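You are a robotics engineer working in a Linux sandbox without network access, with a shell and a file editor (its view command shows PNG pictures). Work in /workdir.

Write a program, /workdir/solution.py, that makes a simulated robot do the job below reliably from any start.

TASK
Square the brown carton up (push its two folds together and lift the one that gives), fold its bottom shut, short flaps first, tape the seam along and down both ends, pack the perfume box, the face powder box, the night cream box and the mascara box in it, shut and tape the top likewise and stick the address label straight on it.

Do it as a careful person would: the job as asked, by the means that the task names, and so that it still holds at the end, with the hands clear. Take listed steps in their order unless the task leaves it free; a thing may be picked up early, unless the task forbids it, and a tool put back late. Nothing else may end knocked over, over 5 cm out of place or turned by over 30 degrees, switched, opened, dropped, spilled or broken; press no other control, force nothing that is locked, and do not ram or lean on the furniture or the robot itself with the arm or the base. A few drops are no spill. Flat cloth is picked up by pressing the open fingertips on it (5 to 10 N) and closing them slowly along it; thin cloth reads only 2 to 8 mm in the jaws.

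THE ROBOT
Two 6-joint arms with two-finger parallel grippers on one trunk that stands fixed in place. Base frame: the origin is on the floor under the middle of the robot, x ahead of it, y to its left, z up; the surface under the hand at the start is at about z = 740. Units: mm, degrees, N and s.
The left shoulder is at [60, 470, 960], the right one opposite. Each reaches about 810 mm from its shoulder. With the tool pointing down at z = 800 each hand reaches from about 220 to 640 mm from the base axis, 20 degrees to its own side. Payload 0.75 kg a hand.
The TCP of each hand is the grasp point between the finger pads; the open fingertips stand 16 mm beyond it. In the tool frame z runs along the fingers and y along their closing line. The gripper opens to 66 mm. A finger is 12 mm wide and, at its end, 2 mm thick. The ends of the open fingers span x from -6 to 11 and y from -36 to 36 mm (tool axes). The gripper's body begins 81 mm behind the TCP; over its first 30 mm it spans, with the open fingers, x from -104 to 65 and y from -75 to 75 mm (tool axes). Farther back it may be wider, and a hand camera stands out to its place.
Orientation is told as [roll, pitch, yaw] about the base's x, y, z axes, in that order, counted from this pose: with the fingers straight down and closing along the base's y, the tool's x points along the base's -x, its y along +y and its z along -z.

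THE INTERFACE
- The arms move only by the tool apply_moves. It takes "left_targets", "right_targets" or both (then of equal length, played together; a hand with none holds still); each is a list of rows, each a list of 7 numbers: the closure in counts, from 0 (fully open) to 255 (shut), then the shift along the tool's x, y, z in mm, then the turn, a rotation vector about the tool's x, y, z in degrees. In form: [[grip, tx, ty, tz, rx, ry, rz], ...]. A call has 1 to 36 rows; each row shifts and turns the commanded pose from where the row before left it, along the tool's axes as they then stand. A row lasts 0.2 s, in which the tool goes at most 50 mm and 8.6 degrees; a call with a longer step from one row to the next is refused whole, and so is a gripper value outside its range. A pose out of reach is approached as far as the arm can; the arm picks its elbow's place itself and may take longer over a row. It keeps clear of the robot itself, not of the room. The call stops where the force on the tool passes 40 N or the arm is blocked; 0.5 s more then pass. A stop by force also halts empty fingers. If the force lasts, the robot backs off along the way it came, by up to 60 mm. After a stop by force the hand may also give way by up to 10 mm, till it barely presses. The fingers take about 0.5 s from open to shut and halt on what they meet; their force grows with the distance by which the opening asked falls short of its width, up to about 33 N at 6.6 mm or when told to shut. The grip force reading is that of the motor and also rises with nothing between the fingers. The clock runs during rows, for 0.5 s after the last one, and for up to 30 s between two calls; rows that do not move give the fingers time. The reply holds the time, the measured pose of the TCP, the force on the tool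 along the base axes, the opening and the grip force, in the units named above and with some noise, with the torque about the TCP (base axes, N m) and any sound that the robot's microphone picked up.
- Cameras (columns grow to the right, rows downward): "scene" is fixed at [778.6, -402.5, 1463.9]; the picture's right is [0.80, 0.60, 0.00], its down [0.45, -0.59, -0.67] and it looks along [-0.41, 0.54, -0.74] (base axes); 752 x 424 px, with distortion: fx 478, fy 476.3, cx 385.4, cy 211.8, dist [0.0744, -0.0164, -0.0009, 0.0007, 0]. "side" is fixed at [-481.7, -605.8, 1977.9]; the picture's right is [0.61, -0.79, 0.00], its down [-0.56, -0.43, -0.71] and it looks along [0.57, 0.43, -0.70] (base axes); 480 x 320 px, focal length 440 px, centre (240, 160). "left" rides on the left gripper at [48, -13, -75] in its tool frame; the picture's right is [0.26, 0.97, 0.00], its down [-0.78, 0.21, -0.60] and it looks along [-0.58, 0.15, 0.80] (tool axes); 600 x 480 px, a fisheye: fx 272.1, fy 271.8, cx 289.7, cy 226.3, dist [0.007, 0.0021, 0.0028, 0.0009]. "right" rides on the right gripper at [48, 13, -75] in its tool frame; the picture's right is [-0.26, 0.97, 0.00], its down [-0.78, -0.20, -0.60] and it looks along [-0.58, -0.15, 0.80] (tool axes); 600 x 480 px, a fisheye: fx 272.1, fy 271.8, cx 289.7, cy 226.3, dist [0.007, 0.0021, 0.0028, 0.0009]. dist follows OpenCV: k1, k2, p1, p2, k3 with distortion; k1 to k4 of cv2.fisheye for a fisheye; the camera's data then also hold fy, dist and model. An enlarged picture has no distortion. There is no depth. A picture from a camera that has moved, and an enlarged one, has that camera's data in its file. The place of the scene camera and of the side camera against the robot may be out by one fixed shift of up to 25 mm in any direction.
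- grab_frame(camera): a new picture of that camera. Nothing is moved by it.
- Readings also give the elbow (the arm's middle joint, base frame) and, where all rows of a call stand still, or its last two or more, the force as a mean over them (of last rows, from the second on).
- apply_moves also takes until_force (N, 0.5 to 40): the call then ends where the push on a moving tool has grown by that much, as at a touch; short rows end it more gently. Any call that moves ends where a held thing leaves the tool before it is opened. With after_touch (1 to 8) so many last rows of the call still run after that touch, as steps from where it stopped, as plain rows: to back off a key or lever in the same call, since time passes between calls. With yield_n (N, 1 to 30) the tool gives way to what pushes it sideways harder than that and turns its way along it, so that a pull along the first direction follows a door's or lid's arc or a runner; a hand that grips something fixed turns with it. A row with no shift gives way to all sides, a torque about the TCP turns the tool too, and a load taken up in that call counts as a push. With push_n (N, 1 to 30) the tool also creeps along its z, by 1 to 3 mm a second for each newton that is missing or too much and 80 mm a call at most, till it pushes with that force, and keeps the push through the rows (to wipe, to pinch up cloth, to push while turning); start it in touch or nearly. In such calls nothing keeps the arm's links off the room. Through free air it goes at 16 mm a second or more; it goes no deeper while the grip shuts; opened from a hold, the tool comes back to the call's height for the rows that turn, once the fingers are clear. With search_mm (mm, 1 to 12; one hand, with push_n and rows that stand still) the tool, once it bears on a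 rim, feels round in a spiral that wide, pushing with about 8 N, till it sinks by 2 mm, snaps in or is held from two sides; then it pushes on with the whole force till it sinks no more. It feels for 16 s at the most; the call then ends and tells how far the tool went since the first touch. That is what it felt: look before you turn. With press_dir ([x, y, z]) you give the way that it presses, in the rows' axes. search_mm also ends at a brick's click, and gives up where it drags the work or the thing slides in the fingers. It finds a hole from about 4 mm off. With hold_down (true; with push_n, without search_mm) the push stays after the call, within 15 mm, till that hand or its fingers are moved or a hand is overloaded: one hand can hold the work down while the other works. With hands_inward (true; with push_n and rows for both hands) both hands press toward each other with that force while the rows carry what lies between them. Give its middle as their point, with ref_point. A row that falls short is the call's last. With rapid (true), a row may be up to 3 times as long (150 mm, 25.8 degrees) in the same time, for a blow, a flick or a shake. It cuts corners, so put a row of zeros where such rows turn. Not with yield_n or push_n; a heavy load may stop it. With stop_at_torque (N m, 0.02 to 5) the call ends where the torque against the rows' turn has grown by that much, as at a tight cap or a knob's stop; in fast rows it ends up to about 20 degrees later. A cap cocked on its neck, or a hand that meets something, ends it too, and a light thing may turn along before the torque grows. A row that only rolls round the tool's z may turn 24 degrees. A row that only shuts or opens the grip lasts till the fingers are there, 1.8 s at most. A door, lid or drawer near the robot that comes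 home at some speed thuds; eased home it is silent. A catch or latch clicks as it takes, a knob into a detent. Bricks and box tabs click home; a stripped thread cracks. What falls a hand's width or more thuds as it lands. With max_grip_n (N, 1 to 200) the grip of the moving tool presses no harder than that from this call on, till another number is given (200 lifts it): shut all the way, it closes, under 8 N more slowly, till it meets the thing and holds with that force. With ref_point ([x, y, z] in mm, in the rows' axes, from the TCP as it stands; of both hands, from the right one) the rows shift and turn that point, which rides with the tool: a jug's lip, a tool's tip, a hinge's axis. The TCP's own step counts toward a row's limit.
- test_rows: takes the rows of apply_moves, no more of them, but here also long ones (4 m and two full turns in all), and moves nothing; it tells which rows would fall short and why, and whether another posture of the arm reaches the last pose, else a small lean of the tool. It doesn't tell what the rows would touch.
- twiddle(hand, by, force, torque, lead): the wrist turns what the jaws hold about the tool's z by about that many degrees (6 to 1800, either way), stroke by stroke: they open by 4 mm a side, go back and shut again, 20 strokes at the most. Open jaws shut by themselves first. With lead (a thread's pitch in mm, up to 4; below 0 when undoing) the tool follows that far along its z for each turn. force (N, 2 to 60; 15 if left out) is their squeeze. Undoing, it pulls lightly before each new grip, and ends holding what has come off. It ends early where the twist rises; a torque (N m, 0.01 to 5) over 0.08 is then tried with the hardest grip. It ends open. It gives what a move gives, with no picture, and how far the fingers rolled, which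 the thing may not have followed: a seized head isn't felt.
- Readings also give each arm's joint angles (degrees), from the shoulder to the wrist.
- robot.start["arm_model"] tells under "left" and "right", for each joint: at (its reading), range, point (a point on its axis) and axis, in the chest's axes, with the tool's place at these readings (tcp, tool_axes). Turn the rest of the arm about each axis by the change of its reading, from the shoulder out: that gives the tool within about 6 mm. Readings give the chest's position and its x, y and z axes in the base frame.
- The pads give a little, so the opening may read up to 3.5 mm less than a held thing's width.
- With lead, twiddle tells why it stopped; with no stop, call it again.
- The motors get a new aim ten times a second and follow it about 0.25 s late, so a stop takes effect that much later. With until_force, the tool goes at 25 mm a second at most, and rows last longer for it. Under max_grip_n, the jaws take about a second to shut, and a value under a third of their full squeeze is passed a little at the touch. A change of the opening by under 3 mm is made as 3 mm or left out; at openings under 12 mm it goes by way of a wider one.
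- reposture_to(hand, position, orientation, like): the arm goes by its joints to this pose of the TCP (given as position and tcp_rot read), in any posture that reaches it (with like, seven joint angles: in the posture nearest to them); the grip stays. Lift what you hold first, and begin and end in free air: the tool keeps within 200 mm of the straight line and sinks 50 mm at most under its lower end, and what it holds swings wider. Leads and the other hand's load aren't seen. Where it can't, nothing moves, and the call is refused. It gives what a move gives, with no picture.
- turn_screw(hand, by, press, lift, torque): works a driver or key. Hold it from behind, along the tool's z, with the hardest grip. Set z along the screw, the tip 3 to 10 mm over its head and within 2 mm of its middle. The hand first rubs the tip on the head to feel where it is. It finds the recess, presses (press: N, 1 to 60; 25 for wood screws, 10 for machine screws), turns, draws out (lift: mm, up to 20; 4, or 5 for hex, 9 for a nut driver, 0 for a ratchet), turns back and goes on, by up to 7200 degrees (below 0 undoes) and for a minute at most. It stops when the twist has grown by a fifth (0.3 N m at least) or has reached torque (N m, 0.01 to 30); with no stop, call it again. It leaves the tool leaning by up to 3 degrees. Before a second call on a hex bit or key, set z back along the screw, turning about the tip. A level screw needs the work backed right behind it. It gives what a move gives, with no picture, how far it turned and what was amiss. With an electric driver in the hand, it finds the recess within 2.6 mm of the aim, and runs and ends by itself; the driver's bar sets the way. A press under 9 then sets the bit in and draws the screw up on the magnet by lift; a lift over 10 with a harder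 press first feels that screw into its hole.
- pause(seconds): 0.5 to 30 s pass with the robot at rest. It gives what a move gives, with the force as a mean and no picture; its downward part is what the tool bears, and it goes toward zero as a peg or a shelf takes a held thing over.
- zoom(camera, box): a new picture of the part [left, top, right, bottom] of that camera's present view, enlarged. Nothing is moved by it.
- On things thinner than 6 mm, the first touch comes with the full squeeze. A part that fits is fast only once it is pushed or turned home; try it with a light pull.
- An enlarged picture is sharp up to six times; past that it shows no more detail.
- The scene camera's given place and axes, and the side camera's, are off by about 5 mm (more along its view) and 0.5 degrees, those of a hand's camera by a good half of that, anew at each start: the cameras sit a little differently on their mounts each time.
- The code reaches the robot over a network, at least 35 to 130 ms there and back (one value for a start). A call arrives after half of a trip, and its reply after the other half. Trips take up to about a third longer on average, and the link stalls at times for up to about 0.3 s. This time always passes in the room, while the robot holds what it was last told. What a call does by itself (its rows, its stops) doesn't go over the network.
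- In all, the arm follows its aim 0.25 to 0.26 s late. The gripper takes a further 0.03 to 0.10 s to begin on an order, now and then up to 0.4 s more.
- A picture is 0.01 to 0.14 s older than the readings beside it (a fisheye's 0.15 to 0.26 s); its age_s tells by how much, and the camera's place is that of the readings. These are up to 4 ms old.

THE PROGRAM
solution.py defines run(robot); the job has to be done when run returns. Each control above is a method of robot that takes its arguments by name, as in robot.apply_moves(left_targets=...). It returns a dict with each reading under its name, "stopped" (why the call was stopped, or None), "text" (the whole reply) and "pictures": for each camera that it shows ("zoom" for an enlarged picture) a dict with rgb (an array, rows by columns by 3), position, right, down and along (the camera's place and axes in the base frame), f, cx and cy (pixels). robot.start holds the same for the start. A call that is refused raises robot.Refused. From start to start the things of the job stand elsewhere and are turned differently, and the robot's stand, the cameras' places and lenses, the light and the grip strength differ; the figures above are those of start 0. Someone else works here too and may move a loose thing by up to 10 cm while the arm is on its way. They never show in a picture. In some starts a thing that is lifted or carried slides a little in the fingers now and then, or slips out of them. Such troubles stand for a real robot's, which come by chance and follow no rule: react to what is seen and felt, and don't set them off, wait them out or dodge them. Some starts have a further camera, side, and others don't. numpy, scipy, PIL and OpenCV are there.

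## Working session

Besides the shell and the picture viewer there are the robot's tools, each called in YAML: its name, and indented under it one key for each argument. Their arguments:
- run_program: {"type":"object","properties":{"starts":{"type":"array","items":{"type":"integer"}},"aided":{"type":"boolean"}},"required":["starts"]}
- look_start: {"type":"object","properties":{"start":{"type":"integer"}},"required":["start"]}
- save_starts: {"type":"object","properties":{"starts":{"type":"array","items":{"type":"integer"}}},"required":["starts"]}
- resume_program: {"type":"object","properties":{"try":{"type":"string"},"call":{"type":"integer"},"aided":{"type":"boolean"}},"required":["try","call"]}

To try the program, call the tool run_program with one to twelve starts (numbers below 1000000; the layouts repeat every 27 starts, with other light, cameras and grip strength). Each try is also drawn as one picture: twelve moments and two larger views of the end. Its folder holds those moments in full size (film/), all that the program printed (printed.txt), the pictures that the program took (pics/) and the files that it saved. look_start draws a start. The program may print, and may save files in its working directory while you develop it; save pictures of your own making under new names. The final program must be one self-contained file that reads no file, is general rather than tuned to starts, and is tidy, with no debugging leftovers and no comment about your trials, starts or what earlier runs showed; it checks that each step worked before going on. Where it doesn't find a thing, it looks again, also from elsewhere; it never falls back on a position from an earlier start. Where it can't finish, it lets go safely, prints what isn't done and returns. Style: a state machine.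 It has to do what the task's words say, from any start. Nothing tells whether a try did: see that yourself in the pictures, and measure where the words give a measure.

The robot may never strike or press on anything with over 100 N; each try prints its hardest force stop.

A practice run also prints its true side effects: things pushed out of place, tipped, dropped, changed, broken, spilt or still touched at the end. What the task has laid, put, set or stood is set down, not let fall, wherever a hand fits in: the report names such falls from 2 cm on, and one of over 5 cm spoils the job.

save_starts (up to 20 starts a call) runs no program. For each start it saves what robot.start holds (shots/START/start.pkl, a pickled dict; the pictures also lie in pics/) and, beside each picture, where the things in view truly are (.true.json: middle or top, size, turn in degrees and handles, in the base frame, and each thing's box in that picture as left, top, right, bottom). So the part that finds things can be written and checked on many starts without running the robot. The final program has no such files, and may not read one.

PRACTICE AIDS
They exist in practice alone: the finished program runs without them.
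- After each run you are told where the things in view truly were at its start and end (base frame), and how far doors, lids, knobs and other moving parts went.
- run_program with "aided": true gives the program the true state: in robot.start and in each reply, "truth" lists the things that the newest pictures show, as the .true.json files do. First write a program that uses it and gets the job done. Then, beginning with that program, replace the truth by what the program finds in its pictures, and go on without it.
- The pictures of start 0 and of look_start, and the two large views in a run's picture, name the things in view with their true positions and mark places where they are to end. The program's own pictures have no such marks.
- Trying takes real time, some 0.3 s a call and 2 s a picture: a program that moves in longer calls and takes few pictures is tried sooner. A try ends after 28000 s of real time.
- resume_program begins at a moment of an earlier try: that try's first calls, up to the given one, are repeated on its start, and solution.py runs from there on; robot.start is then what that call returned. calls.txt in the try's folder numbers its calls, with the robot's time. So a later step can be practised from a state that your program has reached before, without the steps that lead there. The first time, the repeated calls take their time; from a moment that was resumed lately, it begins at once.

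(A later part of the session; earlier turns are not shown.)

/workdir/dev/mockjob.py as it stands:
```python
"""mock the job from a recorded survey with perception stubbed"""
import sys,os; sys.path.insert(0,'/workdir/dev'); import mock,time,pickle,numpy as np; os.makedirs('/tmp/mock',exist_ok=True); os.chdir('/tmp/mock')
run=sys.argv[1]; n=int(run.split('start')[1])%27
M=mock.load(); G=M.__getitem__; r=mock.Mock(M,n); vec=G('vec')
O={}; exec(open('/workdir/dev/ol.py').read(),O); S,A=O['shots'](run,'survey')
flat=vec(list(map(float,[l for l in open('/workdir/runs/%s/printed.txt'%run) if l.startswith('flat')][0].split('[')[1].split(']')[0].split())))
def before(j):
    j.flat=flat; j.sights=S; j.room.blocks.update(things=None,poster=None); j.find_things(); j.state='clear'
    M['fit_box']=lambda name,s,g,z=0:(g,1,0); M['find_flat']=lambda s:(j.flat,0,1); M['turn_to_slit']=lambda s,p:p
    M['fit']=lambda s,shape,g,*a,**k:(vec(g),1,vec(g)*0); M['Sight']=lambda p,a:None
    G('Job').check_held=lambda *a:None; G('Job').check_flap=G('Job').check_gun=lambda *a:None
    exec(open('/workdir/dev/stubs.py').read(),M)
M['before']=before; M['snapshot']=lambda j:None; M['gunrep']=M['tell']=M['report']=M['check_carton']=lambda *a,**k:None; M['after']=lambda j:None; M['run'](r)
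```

```bash
cd /workdir; cat dev/core.py
```

```text
import re
from collections import Counter
from itertools import product

import cv2
import numpy as np
from scipy.ndimage import binary_opening, distance_transform_edt, map_coordinates
from scipy.optimize import least_squares
from scipy.spatial.distance import cdist
from scipy.spatial.transform import Rotation

TABLE = 740.0
EX, EY, EZ = np.eye(3)
TOOL_DOWN = np.diag([-1.0, 1.0, -1.0])
STRETCHED = 12.0    # rows stall where the wrist is bent less than this


class Trouble(Exception):
    """A step did not work."""


class Stopped(Trouble):
    """An arm was stopped on its way."""


# ---------------------------------------------------------------- geometry

def vec(*a):
    return np.array(a if len(a) > 1 else a[0], float)


def unit(v):
    v = vec(v)
    return v / np.linalg.norm(v)


def cross(a, b):
    return np.array([a[1] * b[2] - a[2] * b[1], a[2] * b[0] - a[0] * b[2], a[0] * b[1] - a[1] * b[0]])


def rot(v):
    """Rotation matrix of a rotation vector in degrees."""
    return cv2.Rodrigues(np.radians(vec(v)))[0]


def rotvec(R):
    return Rotation.from_matrix(R).as_rotvec(degrees=True)


def tool_axes(z, x=None, y=None):
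    """Tool orientation from the fingers' direction and a rough x or y axis."""
    z = unit(z)
    if x is None:
        x = cross(vec(y), z)
    x = unit(vec(x) - z * (vec(x) @ z))
    return np.stack([x, cross(z, x), z], 1)


def sind(a):
    return np.sin(np.radians(a))


def cosd(a):
    return np.cos(np.radians(a))


def wrap(a, period=360.0):
    return (a + period / 2) % period - period / 2


class Pose:
    """A place and an orientation."""

    def __init__(self, p=(0, 0, 0), R=None):
        self.p = vec(p)
        self.R = np.eye(3) if R is None else R

    def __matmul__(self, o):
        if isinstance(o, Pose):
            return Pose(self.p + self.R @ o.p, self.R @ o.R)
        return vec(o) @ self.R.T + self.p

    def inv(self):
        return Pose(-self.R.T @ self.p, self.R.T)

    def shifted(self, d):
        return Pose(self.p + vec(d), self.R)

    def back(self, d):
        return Pose(self.p - d * self.R[:, 2], self.R)

    def turned(self, v, about):
        Q = rot(v)
        return Pose(vec(about) + Q @ (self.p - vec(about)), Q @ self.R)

    def toward(self, o, t):
        return Pose(self.p + t * (o.p - self.p), rot(t * rotvec(o.R @ self.R.T)) @ self.R)

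    def gap(self, o):
        return np.linalg.norm(o.p - self.p), np.linalg.norm(rotvec(o.R @ self.R.T))


# ---------------------------------------------------------------- arms

class Arm:
    """One arm: kinematics, its joints' give and friction, and where it was last told to be."""

    JOINTS = [0, 1, 3, 4, 5, 6]
    GIVE = vec(0.68, 0.22, 0.2, 0.9, 0.45, 4.8)          # degrees per N m

    def __init__(self, name, start):
        m, chest = start["arm_model"][name], vec(start["chest position"])
        self.name, self.side = name, 1 if name == "left" else -1
        self.at = vec(m["at"])[self.JOINTS]
        self.limits = vec(m["range"])[self.JOINTS]
        self.points = vec(m["point"])[self.JOINTS] + chest
        self.axes = np.array([unit(m["axis"][i]) for i in self.JOINTS])
        u, _, vt = np.linalg.svd(vec(m["tool_axes"]).T)
        self.home = Pose(vec(m["tcp"]) + chest, u @ vt)
        self.lengths = np.linalg.norm(np.diff([*self.points[[1, 2, 4]], self.home.p], axis=0), axis=1)
        self.offset = np.zeros(6)    # true joint angles less those read
        self.skew = np.zeros(6)      # how the camera sits off its given place
        self.table_tone = vec(-0.26, 0.03, 5.05)
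        self.load = (0.0, np.zeros(3))
        self.grip = 0
        self.friction = vec(0.1, 0.65, 0.39, 0.14, 0.17, 0.17)      # degrees by which a moving joint trails
        self.lag = np.zeros(6)      # the way each joint last moved
        self.trim = np.zeros(6)
        self.read(start)
        self.guess_aim()
        self.q_goal = self.q + self.offset

    def chain(self, q):
        R, t, points, axes = np.eye(3), np.zeros(3), np.empty((6, 3)), np.empty((6, 3))
        turn = self.axes * np.radians(q - self.at)[:, None]
        for i in range(6):
            points[i], axes[i] = R @ self.points[i] + t, R @ self.axes[i]
            R = R @ cv2.Rodrigues(turn[i])[0]
            t = points[i] - R @ self.points[i]
        return Pose(R @ self.home.p + t, R @ self.home.R), points, axes

    def fk(self, q):
        return self.chain(q)[0]

    def ik(self, goal, q, rounds=40):
        """Joint angles for a pose, from a first guess, and by how much they miss it."""
        q = vec(q)
        for _ in range(rounds):
            pose, points, axes = self.chain(q)
            e = np.concatenate([goal.p - pose.p, 200 * np.radians(rotvec(goal.R @ pose.R.T))])
            if e @ e < 0.002:
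                break
            J = np.vstack([np.cross(axes, pose.p - points).T, 200 * axes.T])
            d = np.degrees(J.T @ np.linalg.solve(J @ J.T + 30 * np.eye(6), e))
            q = np.clip(q + d * min(1, 20 / np.abs(d).max()), *self.limits.T)
        return q, np.linalg.norm(e)

    def wrist(self, goal):
        """From the shoulder to the wrist, for this pose of the tool."""
        return goal.back(self.lengths[2]).p - self.points[1]

    def slack(self, goal):
        """How much reach is left at this pose."""
        return self.lengths[0] + self.lengths[1] - np.linalg.norm(self.wrist(goal))

    def postures(self, goal):
        """The joint angles that reach a pose with the elbow up: one set for each way of the wrist."""
        (a, b, _), w = self.lengths, self.wrist(goal)
        d = np.linalg.norm(w)
        if not 80 < d < a + b - 1:
            return []
        rise = np.degrees(np.arcsin(w[2] / d))
        upper = rise + np.degrees(np.arccos((a * a + d * d - b * b) / (2 * a * d)))
        fore = rise - np.degrees(np.arccos((b * b + d * d - a * a) / (2 * b * d)))
        heading = np.degrees(np.arctan2(w[1], w[0]))
        M = (rot(heading * EZ) @ rot(-fore * EY)).T @ goal.R @ rot(-90 * EY)
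        roll, pitch, twist = np.degrees([np.arctan2(M[1, 0], -M[2, 0]), np.arccos(np.clip(M[0, 0], -1, 1)),
                                         np.arctan2(M[0, 1], M[0, 2])])
        out = []
        for sign, half in ((1, 0), (-1, 180)):
            q = vec(-self.side * heading, 78.7 - upper, 11.3 + upper - fore,
                    wrap(half - self.side * roll), sign * pitch, wrap(half - self.side * twist))
            if np.all(q > self.limits[:, 0]) and np.all(q < self.limits[:, 1]):
                out.append(q)
        return out

    def follow(self, poses, q):
        """The joint angles along a path, beginning near q; None if the arm cannot follow it."""
        out = []
        for pose in poses:
            q_new, miss = self.ik(pose, q, 12)
            if miss > 1 or (out and np.abs(q_new - q).max() > 25):
                return None
            q = q_new
            out.append(q)
        return np.array(out)

    def entries(self, poses):
        """The ways in which the arm can follow a path, the one with the least swing first."""
        ways = [self.follow(poses, q) for q in self.postures(poses[0])]
        ways = [w for w in ways if w is not None and np.abs(w[:, 4]).min() > STRETCHED + 2
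                and np.all(w > self.limits[:, 0] + 3) and np.all(w < self.limits[:, 1] - 3)]
        return sorted(ways, key=lambda w: np.abs(w[0] - self.q_goal).sum() + np.abs(np.diff(w, axis=0)).sum())

    def read(self, reply):
        n = self.name
        turn = Rotation.from_euler("xyz", reply[n + "_tcp_rot"], degrees=True).as_matrix()
        self.reading = Pose(reply[n + "_position"], turn @ TOOL_DOWN)
        self.q = self.ik(self.reading, vec(reply[n + "_joint angles"])[self.JOINTS], 3)[0]
        self.width = reply[n + "_width"]
        self.force = vec(reply.get(n + "_mean force", reply[n + "_contact_force"]))
        self.moment = vec(reply[n + "_moment"])

    @property
    def pose(self):
        """Where the tool truly is."""
        return self.fk(self.q + self.offset)

    def sag(self, q, push=None):
        """How far the joints give under the arm's weight, its load and a push of the tool."""
        pose, P, axes = self.chain(q)
        weights = [(0.4 * P[1] + 0.6 * P[2], 0.48, 2), (0.4 * P[2] + 0.6 * P[3], 0.2, 3),
                   (0.4 * P[3] + 0.6 * P[4], 0.25, 4), (P[5], 0.07, 5), (pose.back(110).p, 0.42, 6),
                   (pose @ self.load[1], self.load[0], 6)]
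        forces = [(at, -9.81 * kg * EZ, n) for at, kg, n in weights]
        if push is not None:
            forces.append((pose @ push[1], -vec(push[0]), 6))
        torque = np.zeros(6)
        for at, f, n in forces:
            torque[:n] += np.sum(axes[:n] * np.cross(at - P[:n], f), 1) / 1000
        return self.GIVE * torque

    def solve(self, track):
        """The joint angles for a track of poses or joint angles, from where the arm is."""
        q, out = self.q_goal, []
        for goal in track:
            q, miss = self.ik(goal, q) if isinstance(goal, Pose) else (goal, 0)
            if miss > 6:
                raise Trouble("the %s arm does not reach %s" % (self.name, goal.p.round()))
            out.append(q)
        return out

    def rows(self, angles, grips, pushes):
        """Rows that take the true arm through these joint angles; notes the new aim."""
        q, rows = self.q_goal, []
        for q_new, grip, push in zip(angles, grips, pushes):
            self.lag = np.clip(self.lag + (q_new - q) / 0.12, -1, 1)
            q = q_new
            self.q_aim = q - self.offset - self.sag(q, push) + self.friction * self.lag + self.trim
            aim = self.fk(self.q_aim)
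            step = self.aim.inv() @ aim
            shift, turn = step.p, rotvec(step.R)
            scale = min(1, 49.5 / max(np.linalg.norm(shift), 1e-6), 8.5 / max(np.linalg.norm(turn), 1e-6))
            self.aim = self.aim @ Pose(shift * scale, rot(turn * scale))
            self.grip = self.grip if grip is None else grip
            rows.append([int(self.grip)] + (np.r_[shift, turn] * scale).tolist())
        self.q_goal = q
        return rows

    def learn(self):
        """After a move through free air, put what is left of the miss down to trim and friction."""
        miss = self.q_goal - self.offset - self.q
        if np.abs(miss).max() < 2.5:
            print("   learn", self.name, (miss * 100).round(), self.lag, (self.trim * 100).round(), (self.friction * 100).round()) if LOUD else 0  # DEV
            moved = np.abs(self.lag) == 1
            self.trim = np.clip(self.trim + 0.5 * miss * moved, -1.5, 1.5)
            self.friction = np.clip(self.friction + 0.25 * miss * moved * self.lag, 0, 1.5)
            self.lag = np.where(np.abs(miss) > 0.05, np.sign(miss), self.lag)

    def guess_aim(self):
        """Work out the aim from the force that the motors report."""
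        pose, P, axes = self.chain(self.q)
        torque = np.sum(axes * (np.cross(pose.p - P, self.force) / 1000 + self.moment), 1)
        self.q_aim = self.q - self.sag(self.q) - self.GIVE * torque
        self.aim = self.fk(self.q_aim)
        self.q_goal, self.lag = self.q + self.offset, np.zeros(6)

    @property
    def goal(self):
        """Where the tool was last sent."""
        return self.fk(self.q_goal)


def sample(start, ways, step, turn=6.0):
    """Poses along straight legs through the ways, at most so far apart."""
    out = []
    for way in ways:
        mm, deg = start.gap(way)
        n = max(1, int(np.ceil(max(mm / step, deg / turn))))
        out += [start.toward(way, (i + 1) / n) for i in range(n)]
        start = way
    return out


def dense(ways, step=25.0):
    return [ways[0]] + sample(ways[0], ways[1:], step, 8.0)


class Rig:
    """Both arms, moved in true coordinates."""

    def __init__(self, robot):
        self.robot = robot
        self.left, self.right = Arm("left", robot.start), Arm("right", robot.start)
        self.arms = (self.left, self.right)
        self.heard = Counter()

    def note(self, reply):
        for line in reply["text"].splitlines():
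            if line.startswith("heard"):
                self.heard.update(re.findall("[a-z]+", line))
        for arm in self.arms:
            arm.read(reply)
        return reply

    def play(self, tracks, grips=None, pushes=None, free=False, **options):
        """Play lists of poses, one pose a row, on one or both arms."""
        n = max(len(t) for t in tracks.values())

        def padded(items):
            items = items if isinstance(items, list) else [items]
            return items + items[-1:] * (n - len(items))

        angles = {arm: arm.solve(padded(track)) for arm, track in tracks.items()}
        rows = {arm: arm.rows(qs, padded((grips or {}).get(arm)), padded((pushes or {}).get(arm)))
                for arm, qs in angles.items()}
        for i in range(0, n, 36):
            targets = {arm.name + "_targets": r[i:i + 36] for arm, r in rows.items()}
            stopped = self.note(self.robot.apply_moves(**targets, **options))["stopped"]
            if stopped:
                self.regain(stopped, *self.arms)
        if free:
            for arm in tracks:
                arm.learn()

    def regain(self, why, *arms):
        """After a stop, find out what these arms now aim at."""
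        self.note(self.robot.pause(seconds=0.8))
        for arm in arms:
            arm.guess_aim()
        raise Stopped(why)

    def move(self, arm, *ways, step=30.0, turn=6.0, grip=None, push=None, **options):
        self.play({arm: sample(arm.goal, ways, step, turn)}, {arm: grip}, {arm: push}, **options)

    def move_all(self, ways, step=30.0, turn=6.0, **options):
        self.play({arm: sample(arm.goal, way, step, turn) for arm, way in ways.items()}, **options)

    def settle(self, goals, within=1.0):
        """Go to these poses in free air and take out what the joints' friction leaves."""
        for _ in range(4):
            self.move_all({arm: [goal] for arm, goal in goals.items()}, 15.0, free=True)
            if all(arm.pose.gap(goal)[0] < within for arm, goal in goals.items()):
                break

    def swing(self, arm, q, grip=None):
        """Go to these joint angles, all joints turning evenly."""
        line = np.linspace(arm.q_goal, q, 41)
        stretched = np.flatnonzero(np.abs(line[:, 4]) < STRETCHED)
        if len(stretched):
            first, last = line[np.clip(stretched[[0, -1]] + (-1, 1), 0, 40)]
            self.glide(arm, first, grip)
            for stop in np.linspace(first, last, int(np.abs(last - first).max() / 60) + 2)[1:]:
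                self.reposture(arm, stop)
        self.glide(arm, q, grip)

    def glide(self, arm, q, grip):
        n = int(np.abs(q - arm.q_goal).sum() / 3) + 2
        track, last = [], arm.q_goal
        for t in np.linspace(0, 1, n)[1:]:
            here = arm.q_goal + t * (q - arm.q_goal)
            mm, deg = arm.fk(last).gap(arm.fk(here))
            if mm > 25 or deg > 4.5 or np.abs(here - last).max() > 5 or t == 1:
                track.append(here)
                last = here
        self.play({arm: track}, {arm: grip}, free=True)
        self.confirm(arm)

    def reposture(self, arm, q):
        """Take the wrist through its stretched position, where rows would stall."""
        arm.rows([q], [None], [None])
        arm.aim = arm.fk(arm.q_aim)
        turn = Rotation.from_matrix(arm.aim.R @ TOOL_DOWN).as_euler("xyz", degrees=True)
        try:
            self.note(self.robot.reposture_to(hand=arm.name, position=arm.aim.p.tolist(), orientation=turn.tolist(),
                                              like=np.insert(arm.q_aim, 2, 0).tolist()))
        except self.robot.Refused as why:
            self.regain(str(why), arm)
        self.confirm(arm)

    def confirm(self, arm):
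        mm, deg = arm.pose.gap(arm.goal)
        if mm > 20 or deg > 12 or np.abs(arm.q + arm.offset - arm.q_goal).max() > 20:
            self.regain("the %s arm is not where it was sent" % arm.name, arm)

    def set_grip(self, grips, force=200):
        """Open or shut the fingers, pressing no harder than the force."""
        for arm, grip in grips.items():
            arm.grip = grip
        rows = {arm.name + "_targets": [[int(grip), 0, 0, 0, 0, 0, 0]] for arm, grip in grips.items()}
        self.note(self.robot.apply_moves(**rows, max_grip_n=force))


def opening(width):
    """The grip value for an opening in mm."""
    return round(255 * (1 - min(width, 66) / 66))
```

```bash
cd /workdir; cat dev/p_2room.py dev/p_5yplan.py; cat dev/geo.py; cat dev/mj.sh; cat dev/std.txt
```

```text
# ---------------------------------------------------------------- keeping clear

def shell(x0, x1, y0, y1, z0, z1, pitch=22.0):
    """Points all over the faces of a block, as balls of no size."""
    axes = [np.linspace(a, b, int(np.ceil((b - a) / pitch)) + 1) for a, b in ((x0, x1), (y0, y1), (z0, z1))]
    grid = np.stack(np.meshgrid(*axes, indexing="ij"), -1).reshape(-1, 3)
    grid = grid[((grid == grid.min(0)) | (grid == grid.max(0))).any(1)]
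    return np.c_[grid, np.zeros(len(grid))]


PALM = np.vstack([shell(-24, 28, -75, 75, -111, -77), shell(20, 68, -28, 28, -98, -72),
                  shell(-104, -44, -22, 22, -152, -105), shell(-44, -20, -22, 22, -105, -85),
                  [[0, 0, -135, 32], [0, 0, -165, 32], [0, 0, -200, 38]]])


def fingers(width):
    """Balls along the edges of both fingers at this opening."""
    balls = []
    for t in np.linspace(0, 1, 5):
        for x in (-1 - 24 * t, 10 + 20 * t):
            for y in (width / 2, width / 2 + 2 + 26 * t):
                balls += [[x, y, 16 - 76 * t, 0], [x, -y, 16 - 76 * t, 0]]
    return vec(balls)


class Block:
    """A box in the room: its middle pose and its size."""

    def __init__(self, pose, size):
        self.pose, self.size = pose, vec(size)

    def distance(self, points):
        d = np.abs((points - self.pose.p) @ self.pose.R) - self.size / 2
        return np.linalg.norm(np.maximum(d, 0), axis=-1) + np.minimum(d.max(-1), 0)


class Group:
    """Blocks taken as one thing."""

    def __init__(self, blocks):
        self.blocks = blocks

    def distance(self, points):
        return np.min([block.distance(points) for block in self.blocks], 0)


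def placed(pose, balls):
    return np.c_[pose @ balls[:, :3], balls[:, 3]]


def balls_of(blocks):
    return np.vstack([placed(b.pose, shell(*np.outer(b.size, (-0.5, 0.5)).ravel())) for b in blocks])


def swept(poses, width=0.0):
    """Balls of the hand at all these poses."""
    hand = np.vstack([PALM, fingers(width)])
    return np.vstack([placed(pose, hand) for pose in poses])


def thinned(balls, pitch=12.0):
    return balls[np.unique(np.round(balls / pitch), axis=0, return_index=True)[1]]


def gap(thing, balls):
    return (thing.distance(balls[:, :3]) - balls[:, 3]).min()


class Room:
    """What the arms have to keep clear of, and ways round it."""

    def __init__(self, rig):
        self.rig = rig
        self.blocks = {"table": Block(Pose((700, 0, TABLE - 50)), (1000, 3000, 100)),
                       "deck": Block(Pose((-122, 0, 738)), (600, 3000, 200))}
        self.carried = {arm: np.zeros((0, 4)) for arm in rig.arms}
        self.random = np.random.default_rng(0)

    def body(self, arm, q, width=None):
        """The arm, its hand and what it carries, as balls (x, y, z, radius)."""
        pose, joints, _ = arm.chain(q)
        width = (66 if arm.grip < 200 else arm.width) if width is None else width
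        hand = np.vstack([PALM, fingers(width), self.carried[arm]])
        t = np.linspace(0, 1, 8)[:, None]
        links = np.vstack([joints[1] + (joints[2] - joints[1]) * t[4:], joints[2] + (joints[4] - joints[2]) * t])
        return np.vstack([placed(pose, hand), np.c_[links, np.full(len(links), 36.0)]])

    def gaps(self, arm, q, width=None, other=None, but=()):
        """The distance from the arm at these joint angles to each thing, and to the balls of the other arm."""
        balls = self.body(arm, q, width)
        gaps = {name: gap(block, balls) for name, block in self.blocks.items() if name not in but}
        if other is not None:
            gaps["other arm"] = (cdist(balls[:, :3], other[:, :3]) - balls[:, 3:] - other[:, 3]).min() - 8
        return gaps

    def free(self, balls, but=("table",)):
        """The least distance from these balls to a thing."""
        Room.worst = min((gap(block, balls), name) for name, block in self.blocks.items() if name not in but)[1]  # DEV
        return min(gap(block, balls) for name, block in self.blocks.items() if name not in but)

    def partner(self, arm):
        other = self.rig.right if arm is self.rig.left else self.rig.left
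        return self.body(other, other.q_goal)

    def clearance(self, arm, qs, width=None, other=None, but=()):
        return min(min(self.gaps(arm, q, width, other, but).values()) for q in qs)

    def route(self, arm, goal, width=None, margin=30.0):
        """Joint angles to pass on a free way to the goal."""
        other, start = self.partner(arm), arm.q_goal
        ends = [self.gaps(arm, q, width, other) for q in (start, goal)]

        def free(q):
            away = [np.abs(q - end).max() for end in (start, goal)]
            gaps = self.gaps(arm, q, width, other)
            if abs(q[4]) < STRETCHED + 2 and gaps["other arm"] < 110 and away[0] > 15:
                return False
            return all(d >= min(margin, *(e[name] - 4 + 0.4 * a for e, a in zip(ends, away))) for name, d in gaps.items())

        def joined(a, b):
            n = int(np.abs((b - a) * (1, 1, 1, 0.5, 0.5, 0.3)).sum() / 2.5) + 2
            return all(free(a + t * (b - a)) for t in self.random.permutation(np.linspace(0, 1, n)))

        if joined(start, goal):
            return [goal]
        trees = [[start]], [[goal]]
        for attempt in range(600):
            spread = vec(20, 25, 25, 30, 30, 30) * min(1.5, 0.3 + attempt / 60)
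            q = start + self.random.random() * (goal - start) + spread * self.random.normal(size=6)
            q = np.clip(q, arm.limits[:, 0] + 8, arm.limits[:, 1] - 8)
            tcp = arm.fk(q).p
            if not (150 < tcp[0] < 680 and tcp[2] < 1300 and abs(q[0]) < 85 and free(q)):
                continue
            links = []
            for tree in trees:
                near = sorted(tree, key=lambda way: np.abs(way[-1] - q).sum())[:3]
                links.append(next((way for way in near if joined(way[-1], q)), None))
            if links[0] and links[1]:
                return links[0][1:] + [q] + links[1][::-1]
            for tree, way in zip(trees, links):
                if way:
                    tree.append(way + [q])
        raise Trouble("no free way for the %s arm" % arm.name)

    def travel(self, arm, q, grip=None):
        """Take the arm to these joint angles without touching anything."""
        for tries_left in (2, 1, 0):
            try:
                for stop in self.route(arm, q, None if grip is None else 66):
                    self.rig.swing(arm, stop, grip)
                return
            except Stopped as why:
                print("travel", arm.name, why, arm.q, stop)  # DEV
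                if not tries_left or (len(self.carried[arm]) and arm.width < 0.8):
                    raise

    def choose(self, arm, paths, width=None, but=(), enough=15.0):
        """Of several paths, the first that is clear enough, or the clearest: (its number, joint angles, clearance)."""
        best = None
        for rank, ways in enumerate(paths):
            if not all(arm.slack(pose) > 8 for pose in ways):
                continue
            for qs in arm.entries(dense(ways)):
                room = self.clearance(arm, qs, width, None, but)
                score = min(room, enough) - 0.3 * rank - 0.004 * np.abs(qs[0] - arm.q_goal).sum() - 2 * (qs[0, 4] < 0)
                if best is None or score > best[0]:
                    best = score, rank, qs, room
            if best and best[3] > enough - 0.3 * rank:
                break
        if best is None:
            raise Trouble("the %s arm does not reach %s" % (arm.name, paths[0][-1].p.round()))
        return best[1:]

    def enter(self, arm, paths, grip, but=("carton", "table")):
        """Go to the beginning of the best of these paths; returns its number."""
        rank, qs, room = self.choose(arm, paths, None if grip is None else 66 * (1 - grip / 255), but)
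        print("   enter", arm.name, rank, qs[0].round(), qs[-1].round(), round(room))  # DEV
        if room < -4:
            raise Trouble("no room for the %s hand" % arm.name)
        self.travel(arm, qs[0], grip)
        return rank


# ---------------------------------------------------------------- sharing out the table

def station_work(left, right):
    """Each hand's poses at the station, in its frame, and the balls of the carton and the gun as they move there."""
    poses, things = {left: [], right: []}, []
    for middle, wide in ((Pose(ON_FLAPS * EZ), 0), (Pose(ON_BOTTOM * EZ), WIDE)):
        guns = [middle @ gun_at(*key) for key in TAPING[::2] + TAPING[-4:]]
        poses[left] += [gun @ GUN_GRIP for gun in guns]
        poses[left] += [middle @ p for p in (creasing(FAR, 0), on_far_flap(SPRUNG, 25), on_far_flap(108), on_left_flap(wide, 25), on_left_flap(90))]
        poses[right] += [middle @ p for p in (on_near_flap(0, 25), on_near_flap(108), straddling(), beside_seam(),
                                              flap_grip(RIGHT, wide, lean=60), flap_grip(RIGHT, 65, lean=60))]
        things += carton_blocks(middle, up=(2 * wide, 0, 2 * wide, 0), down=(90 * bool(wide),) * 4)
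        things += [block for gun in guns for block in gun_blocks(gun)]
    for share in np.linspace(0, 1, 9):
        things += carton_blocks(tipping(share), up=(90,) * 4)
        poses[left] += [tipping(share) @ tongs(left, 15), righting(share) @ righting_grip()]
        poses[right].append(tipping(share) @ tongs(right, 15))
    poses[left].append(righting(1) @ righting_grip(SPREAD))
    poses[right] += [lifting_grip().shifted(ON_FLAPS * EZ), righting(1) @ spreading(0), righting(1) @ spreading(SPREAD)]
    return poses, balls_of(things)


def squaring_work(left, right):
    """The same for squaring the carton and taking it up, in the frame of the flat carton."""
    poses = dict(zip((left, right), map(list, zip(*[squaring(key, folds=(178, -178)) for key in SQUARING]))))
    poses[left] += round_the_top()
    poses[right].append(lying_middle(Pose(), 90) @ lifting_grip())
    return poses, balls_of(flat_carton(Pose()) + flat_carton(Pose(), 135))


class Work:
    """What a piece of work sweeps, to be tried at several places."""

    def __init__(self, poses, balls):
        self.poses = poses
        self.balls = thinned(np.vstack([balls] + [swept(p, 30) for p in poses.values()]))

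    def at(self, place):
        return placed(lying(place), self.balls)

    def slack(self, place):
        frame = lying(place)
        return min(arm.slack(frame @ pose) for arm, poses in self.poses.items() for pose in poses)


class Plan:
    """Where the carton is squared, where it is packed, how it gets there and where the boxes wait."""

    def __init__(self, rig, room, edge, flat, gun):
        self.rig, self.room, self.edge = rig, room, edge
        packing, opening_up = Work(*station_work(*rig.arms)), Work(*squaring_work(*rig.arms))
        self.station = self.best(product(range(375, 490, 10), range(30, 200, 15), range(12, 50, 4)), (405, 70, 24),
                                 lambda x: self.station_margins(x, packing))
        self.square = self.best(product(range(450, 550, 10), range(-15, 125, 15), range(-20, 21, 5)), (490, 40, 0),
                                lambda x: self.square_margins(x, opening_up))
        self.busy = np.vstack([packing.at(self.station), opening_up.at(self.square),
                               self.gun_sweep(gun, self.slide(gun)), self.drag_sweep(self.drag_stops(flat))])
        self.busy = self.busy[self.busy[:, 2] - self.busy[:, 3] < TABLE + 70]

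    @staticmethod
    def best(places, liked, margins):
        """The place whose least margin is greatest, and that lies near the one liked."""
        def cost(x):
            return 0.04 * np.linalg.norm((vec(x) - liked) * (1, 1, 3))

        best, worth = None, -np.inf
        for place in sorted(places, key=cost):
            least = 15.0
            for margin in margins(vec(place)):
                least = min(least, margin)
                if least - cost(place) <= worth:
                    break
            else:
                best, worth = vec(place), least - cost(place)
        print("   best", best, vec(list(margins(best))).round(), Room.worst)  # DEV
        return best

    def station_margins(self, place, packing):
        left = self.rig.left
        near, far = (lying(place, TABLE + ON_FLAPS) @ gun_at(*key[:3]) @ GUN_GRIP for key in (TAPING[1], CUTTING[0]))
        yield place[0] - self.edge - 65
        yield 540 - np.hypot(*left.wrist(far)[:2]) - 0.2 * (105 - place[1])      # farther out the shoulder does not lift the gun
        yield max([3 * (173 - q[3] % 360 + min(left.offset[3], 0)) for q in left.postures(near) if q[4] > 0] + [-99])
        yield packing.slack(place) - 5
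        yield self.room.free(packing.at(place))

    def square_margins(self, place, work):
        yield place[0] - self.edge - 95
        yield work.slack(place) - 20
        yield self.room.free(work.at(place))
        hand = lying_middle(lying(place), 85) @ held_wall(85) @ lifting_grip()
        yield 15 if self.rig.right.entries(dense([hand.shifted((-45, 0, 50)), hand.shifted(-45 * EX), hand, hand.shifted(130 * EZ)])) else -30

    def slide(self, gun):
        """How far the gun has to be drawn away from the wall as it is raised."""
        return next((s for s in (0, 40, 80) if gap(self.room.blocks["wall"], self.gun_sweep(gun, s)) > 25), 120)

    @staticmethod
    def gun_sweep(gun, slide):
        poses = gun_rising(gun, slide)
        poses = poses[::3] + sample(poses[-1], [gun_aloft(gun)], 40, 15)
        return np.vstack([swept([p @ GUN_GRIP for p in poses], 66)] + [balls_of(gun_blocks(p)) for p in poses])

    @staticmethod
    def drag_sweep(stops):
        rim = shell(-116, 116, -172, 172, 10, 10, 15)
        rim = rim[(np.abs(rim[:, :2]) > (115, 171)).any(1)]
        return np.vstack([placed(lying(x), rim) for x in stepped(stops, 8)])

    def drag_stops(self, flat):
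        """The places by way of which the flat carton gets to where it is squared."""
        goal = vec(*self.square[:2], flat[2] + wrap(self.square[2] - flat[2]))

        def by_way_of(p):
            return [flat, vec(*p, flat[2]), vec(*p, goal[2]), goal]

        ways = [[flat, goal]] + [by_way_of(p) for p in product(np.arange(self.edge + 70, 560, 20), range(-80, 171, 25))]
        return max(ways, key=lambda way: min(self.room.free(self.drag_sweep(way), ("table", "carton", *BOXES)), 12)
                   - 0.02 * np.linalg.norm(np.diff(way, axis=0)[:, :2], axis=1).sum() - 0.3 * len(way))

    def waiting_room(self, name, place, lean=0):
        """By how much a box at this place keeps out of the work, and leaves the left hand room to set and take it."""
        left, foot, block = self.rig.left, lying(place), box_block(name, place)
        yield corners([block])[:, 0].min() - self.edge - 5
        yield left.slack(foot @ box_grip(name, 0)) - 25
        yield gap(block, self.busy)
        yield self.room.free(balls_of([block]), ("table", "carton", name)) - 8
        hands = [foot @ box_grip(name, max(lean, 15), turn) for turn in ([0] if lean else box_turns(name))]
        yield max(min(self.room.free(swept([hand], 66), ("table", "carton", name)),
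                      max([q[4] - 10 for q in left.postures(hand) if abs(q[5]) < 160] + [-99])) for hand in hands)

    def waiting_place(self, name, lean):
        places = [(x, y, bearing(self.rig.left, (x, y)) + turn)
                  for x, y, turn in product(range(250, 660, 15), range(120, 640, 15), (0, -40, 40, -80, 80))]
        return self.best(places, (330, 450, 0), lambda x: self.waiting_room(name, x, max(lean, 1)))
"""offline geometry checks"""
exec(open('/workdir/dev/ol.py').read())
st=pickle.load(open('/workdir/shots/1/start.pkl','rb'))
class RB: start=st
g=Rig(RB); L,R=g.arms; room=Room(g)
def hand(pose,w,notip=0):
    f=fingers(w); f=np.vstack([f,(f[8:]+f[:-8])/2]); return placed(pose,np.vstack([PALM,f[f[:,2]<16-notip]]))
NAMES=[a+b for a in 'RFLN' for b in('wall','up','dn')]
def cgap(blocks,pose,w,but=()):
    b=hand(pose,w); d={n:gap(k,b) for n,k in zip(NAMES,blocks)}
    k=min((n for n in d if n not in but),key=d.get); 
    return '%s %.0f'%(k,d[k])+''.join(' [%s %.0f]'%(n,gap(blocks[NAMES.index(n)],hand(pose,w,15))) for n in but)
def hh(pl,wl,pr,wr):
    a,b=hand(pl,wl),hand(pr,wr); return round((cdist(a[:,:3],b[:,:3])-a[:,3:]-b[:,3]).min())
def ent(a,ways):
    e=a.entries(dense(ways)); return 'slack %d '%min(a.slack(w) for w in ways)+' | '.join('%s..%s room %d'%(q.min(0).round().astype(int),q.max(0).round().astype(int),room.clearance(a,q,30,None,('table',))) for q in e)
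#!/bin/bash
# mj.sh run : mock the current solution.py (checks that need physics are disabled)
cd /workdir; cp solution.py /tmp/keep.py; sed -i 's/^\( *\)raise Trouble("\(the carton did not give\|a finger has\).*/\1pass/; s/if not 5 < closer < 24:/if False:/' solution.py; timeout ${T:-100} python3 -u dev/mockjob.py $1 2>&1 | cut -c1-200; cp /tmp/keep.py solution.py
def before(j): j.troubles.clear()
def after(j):
    global END
    if j.troubles.total(): END=j.state
    tell()
```

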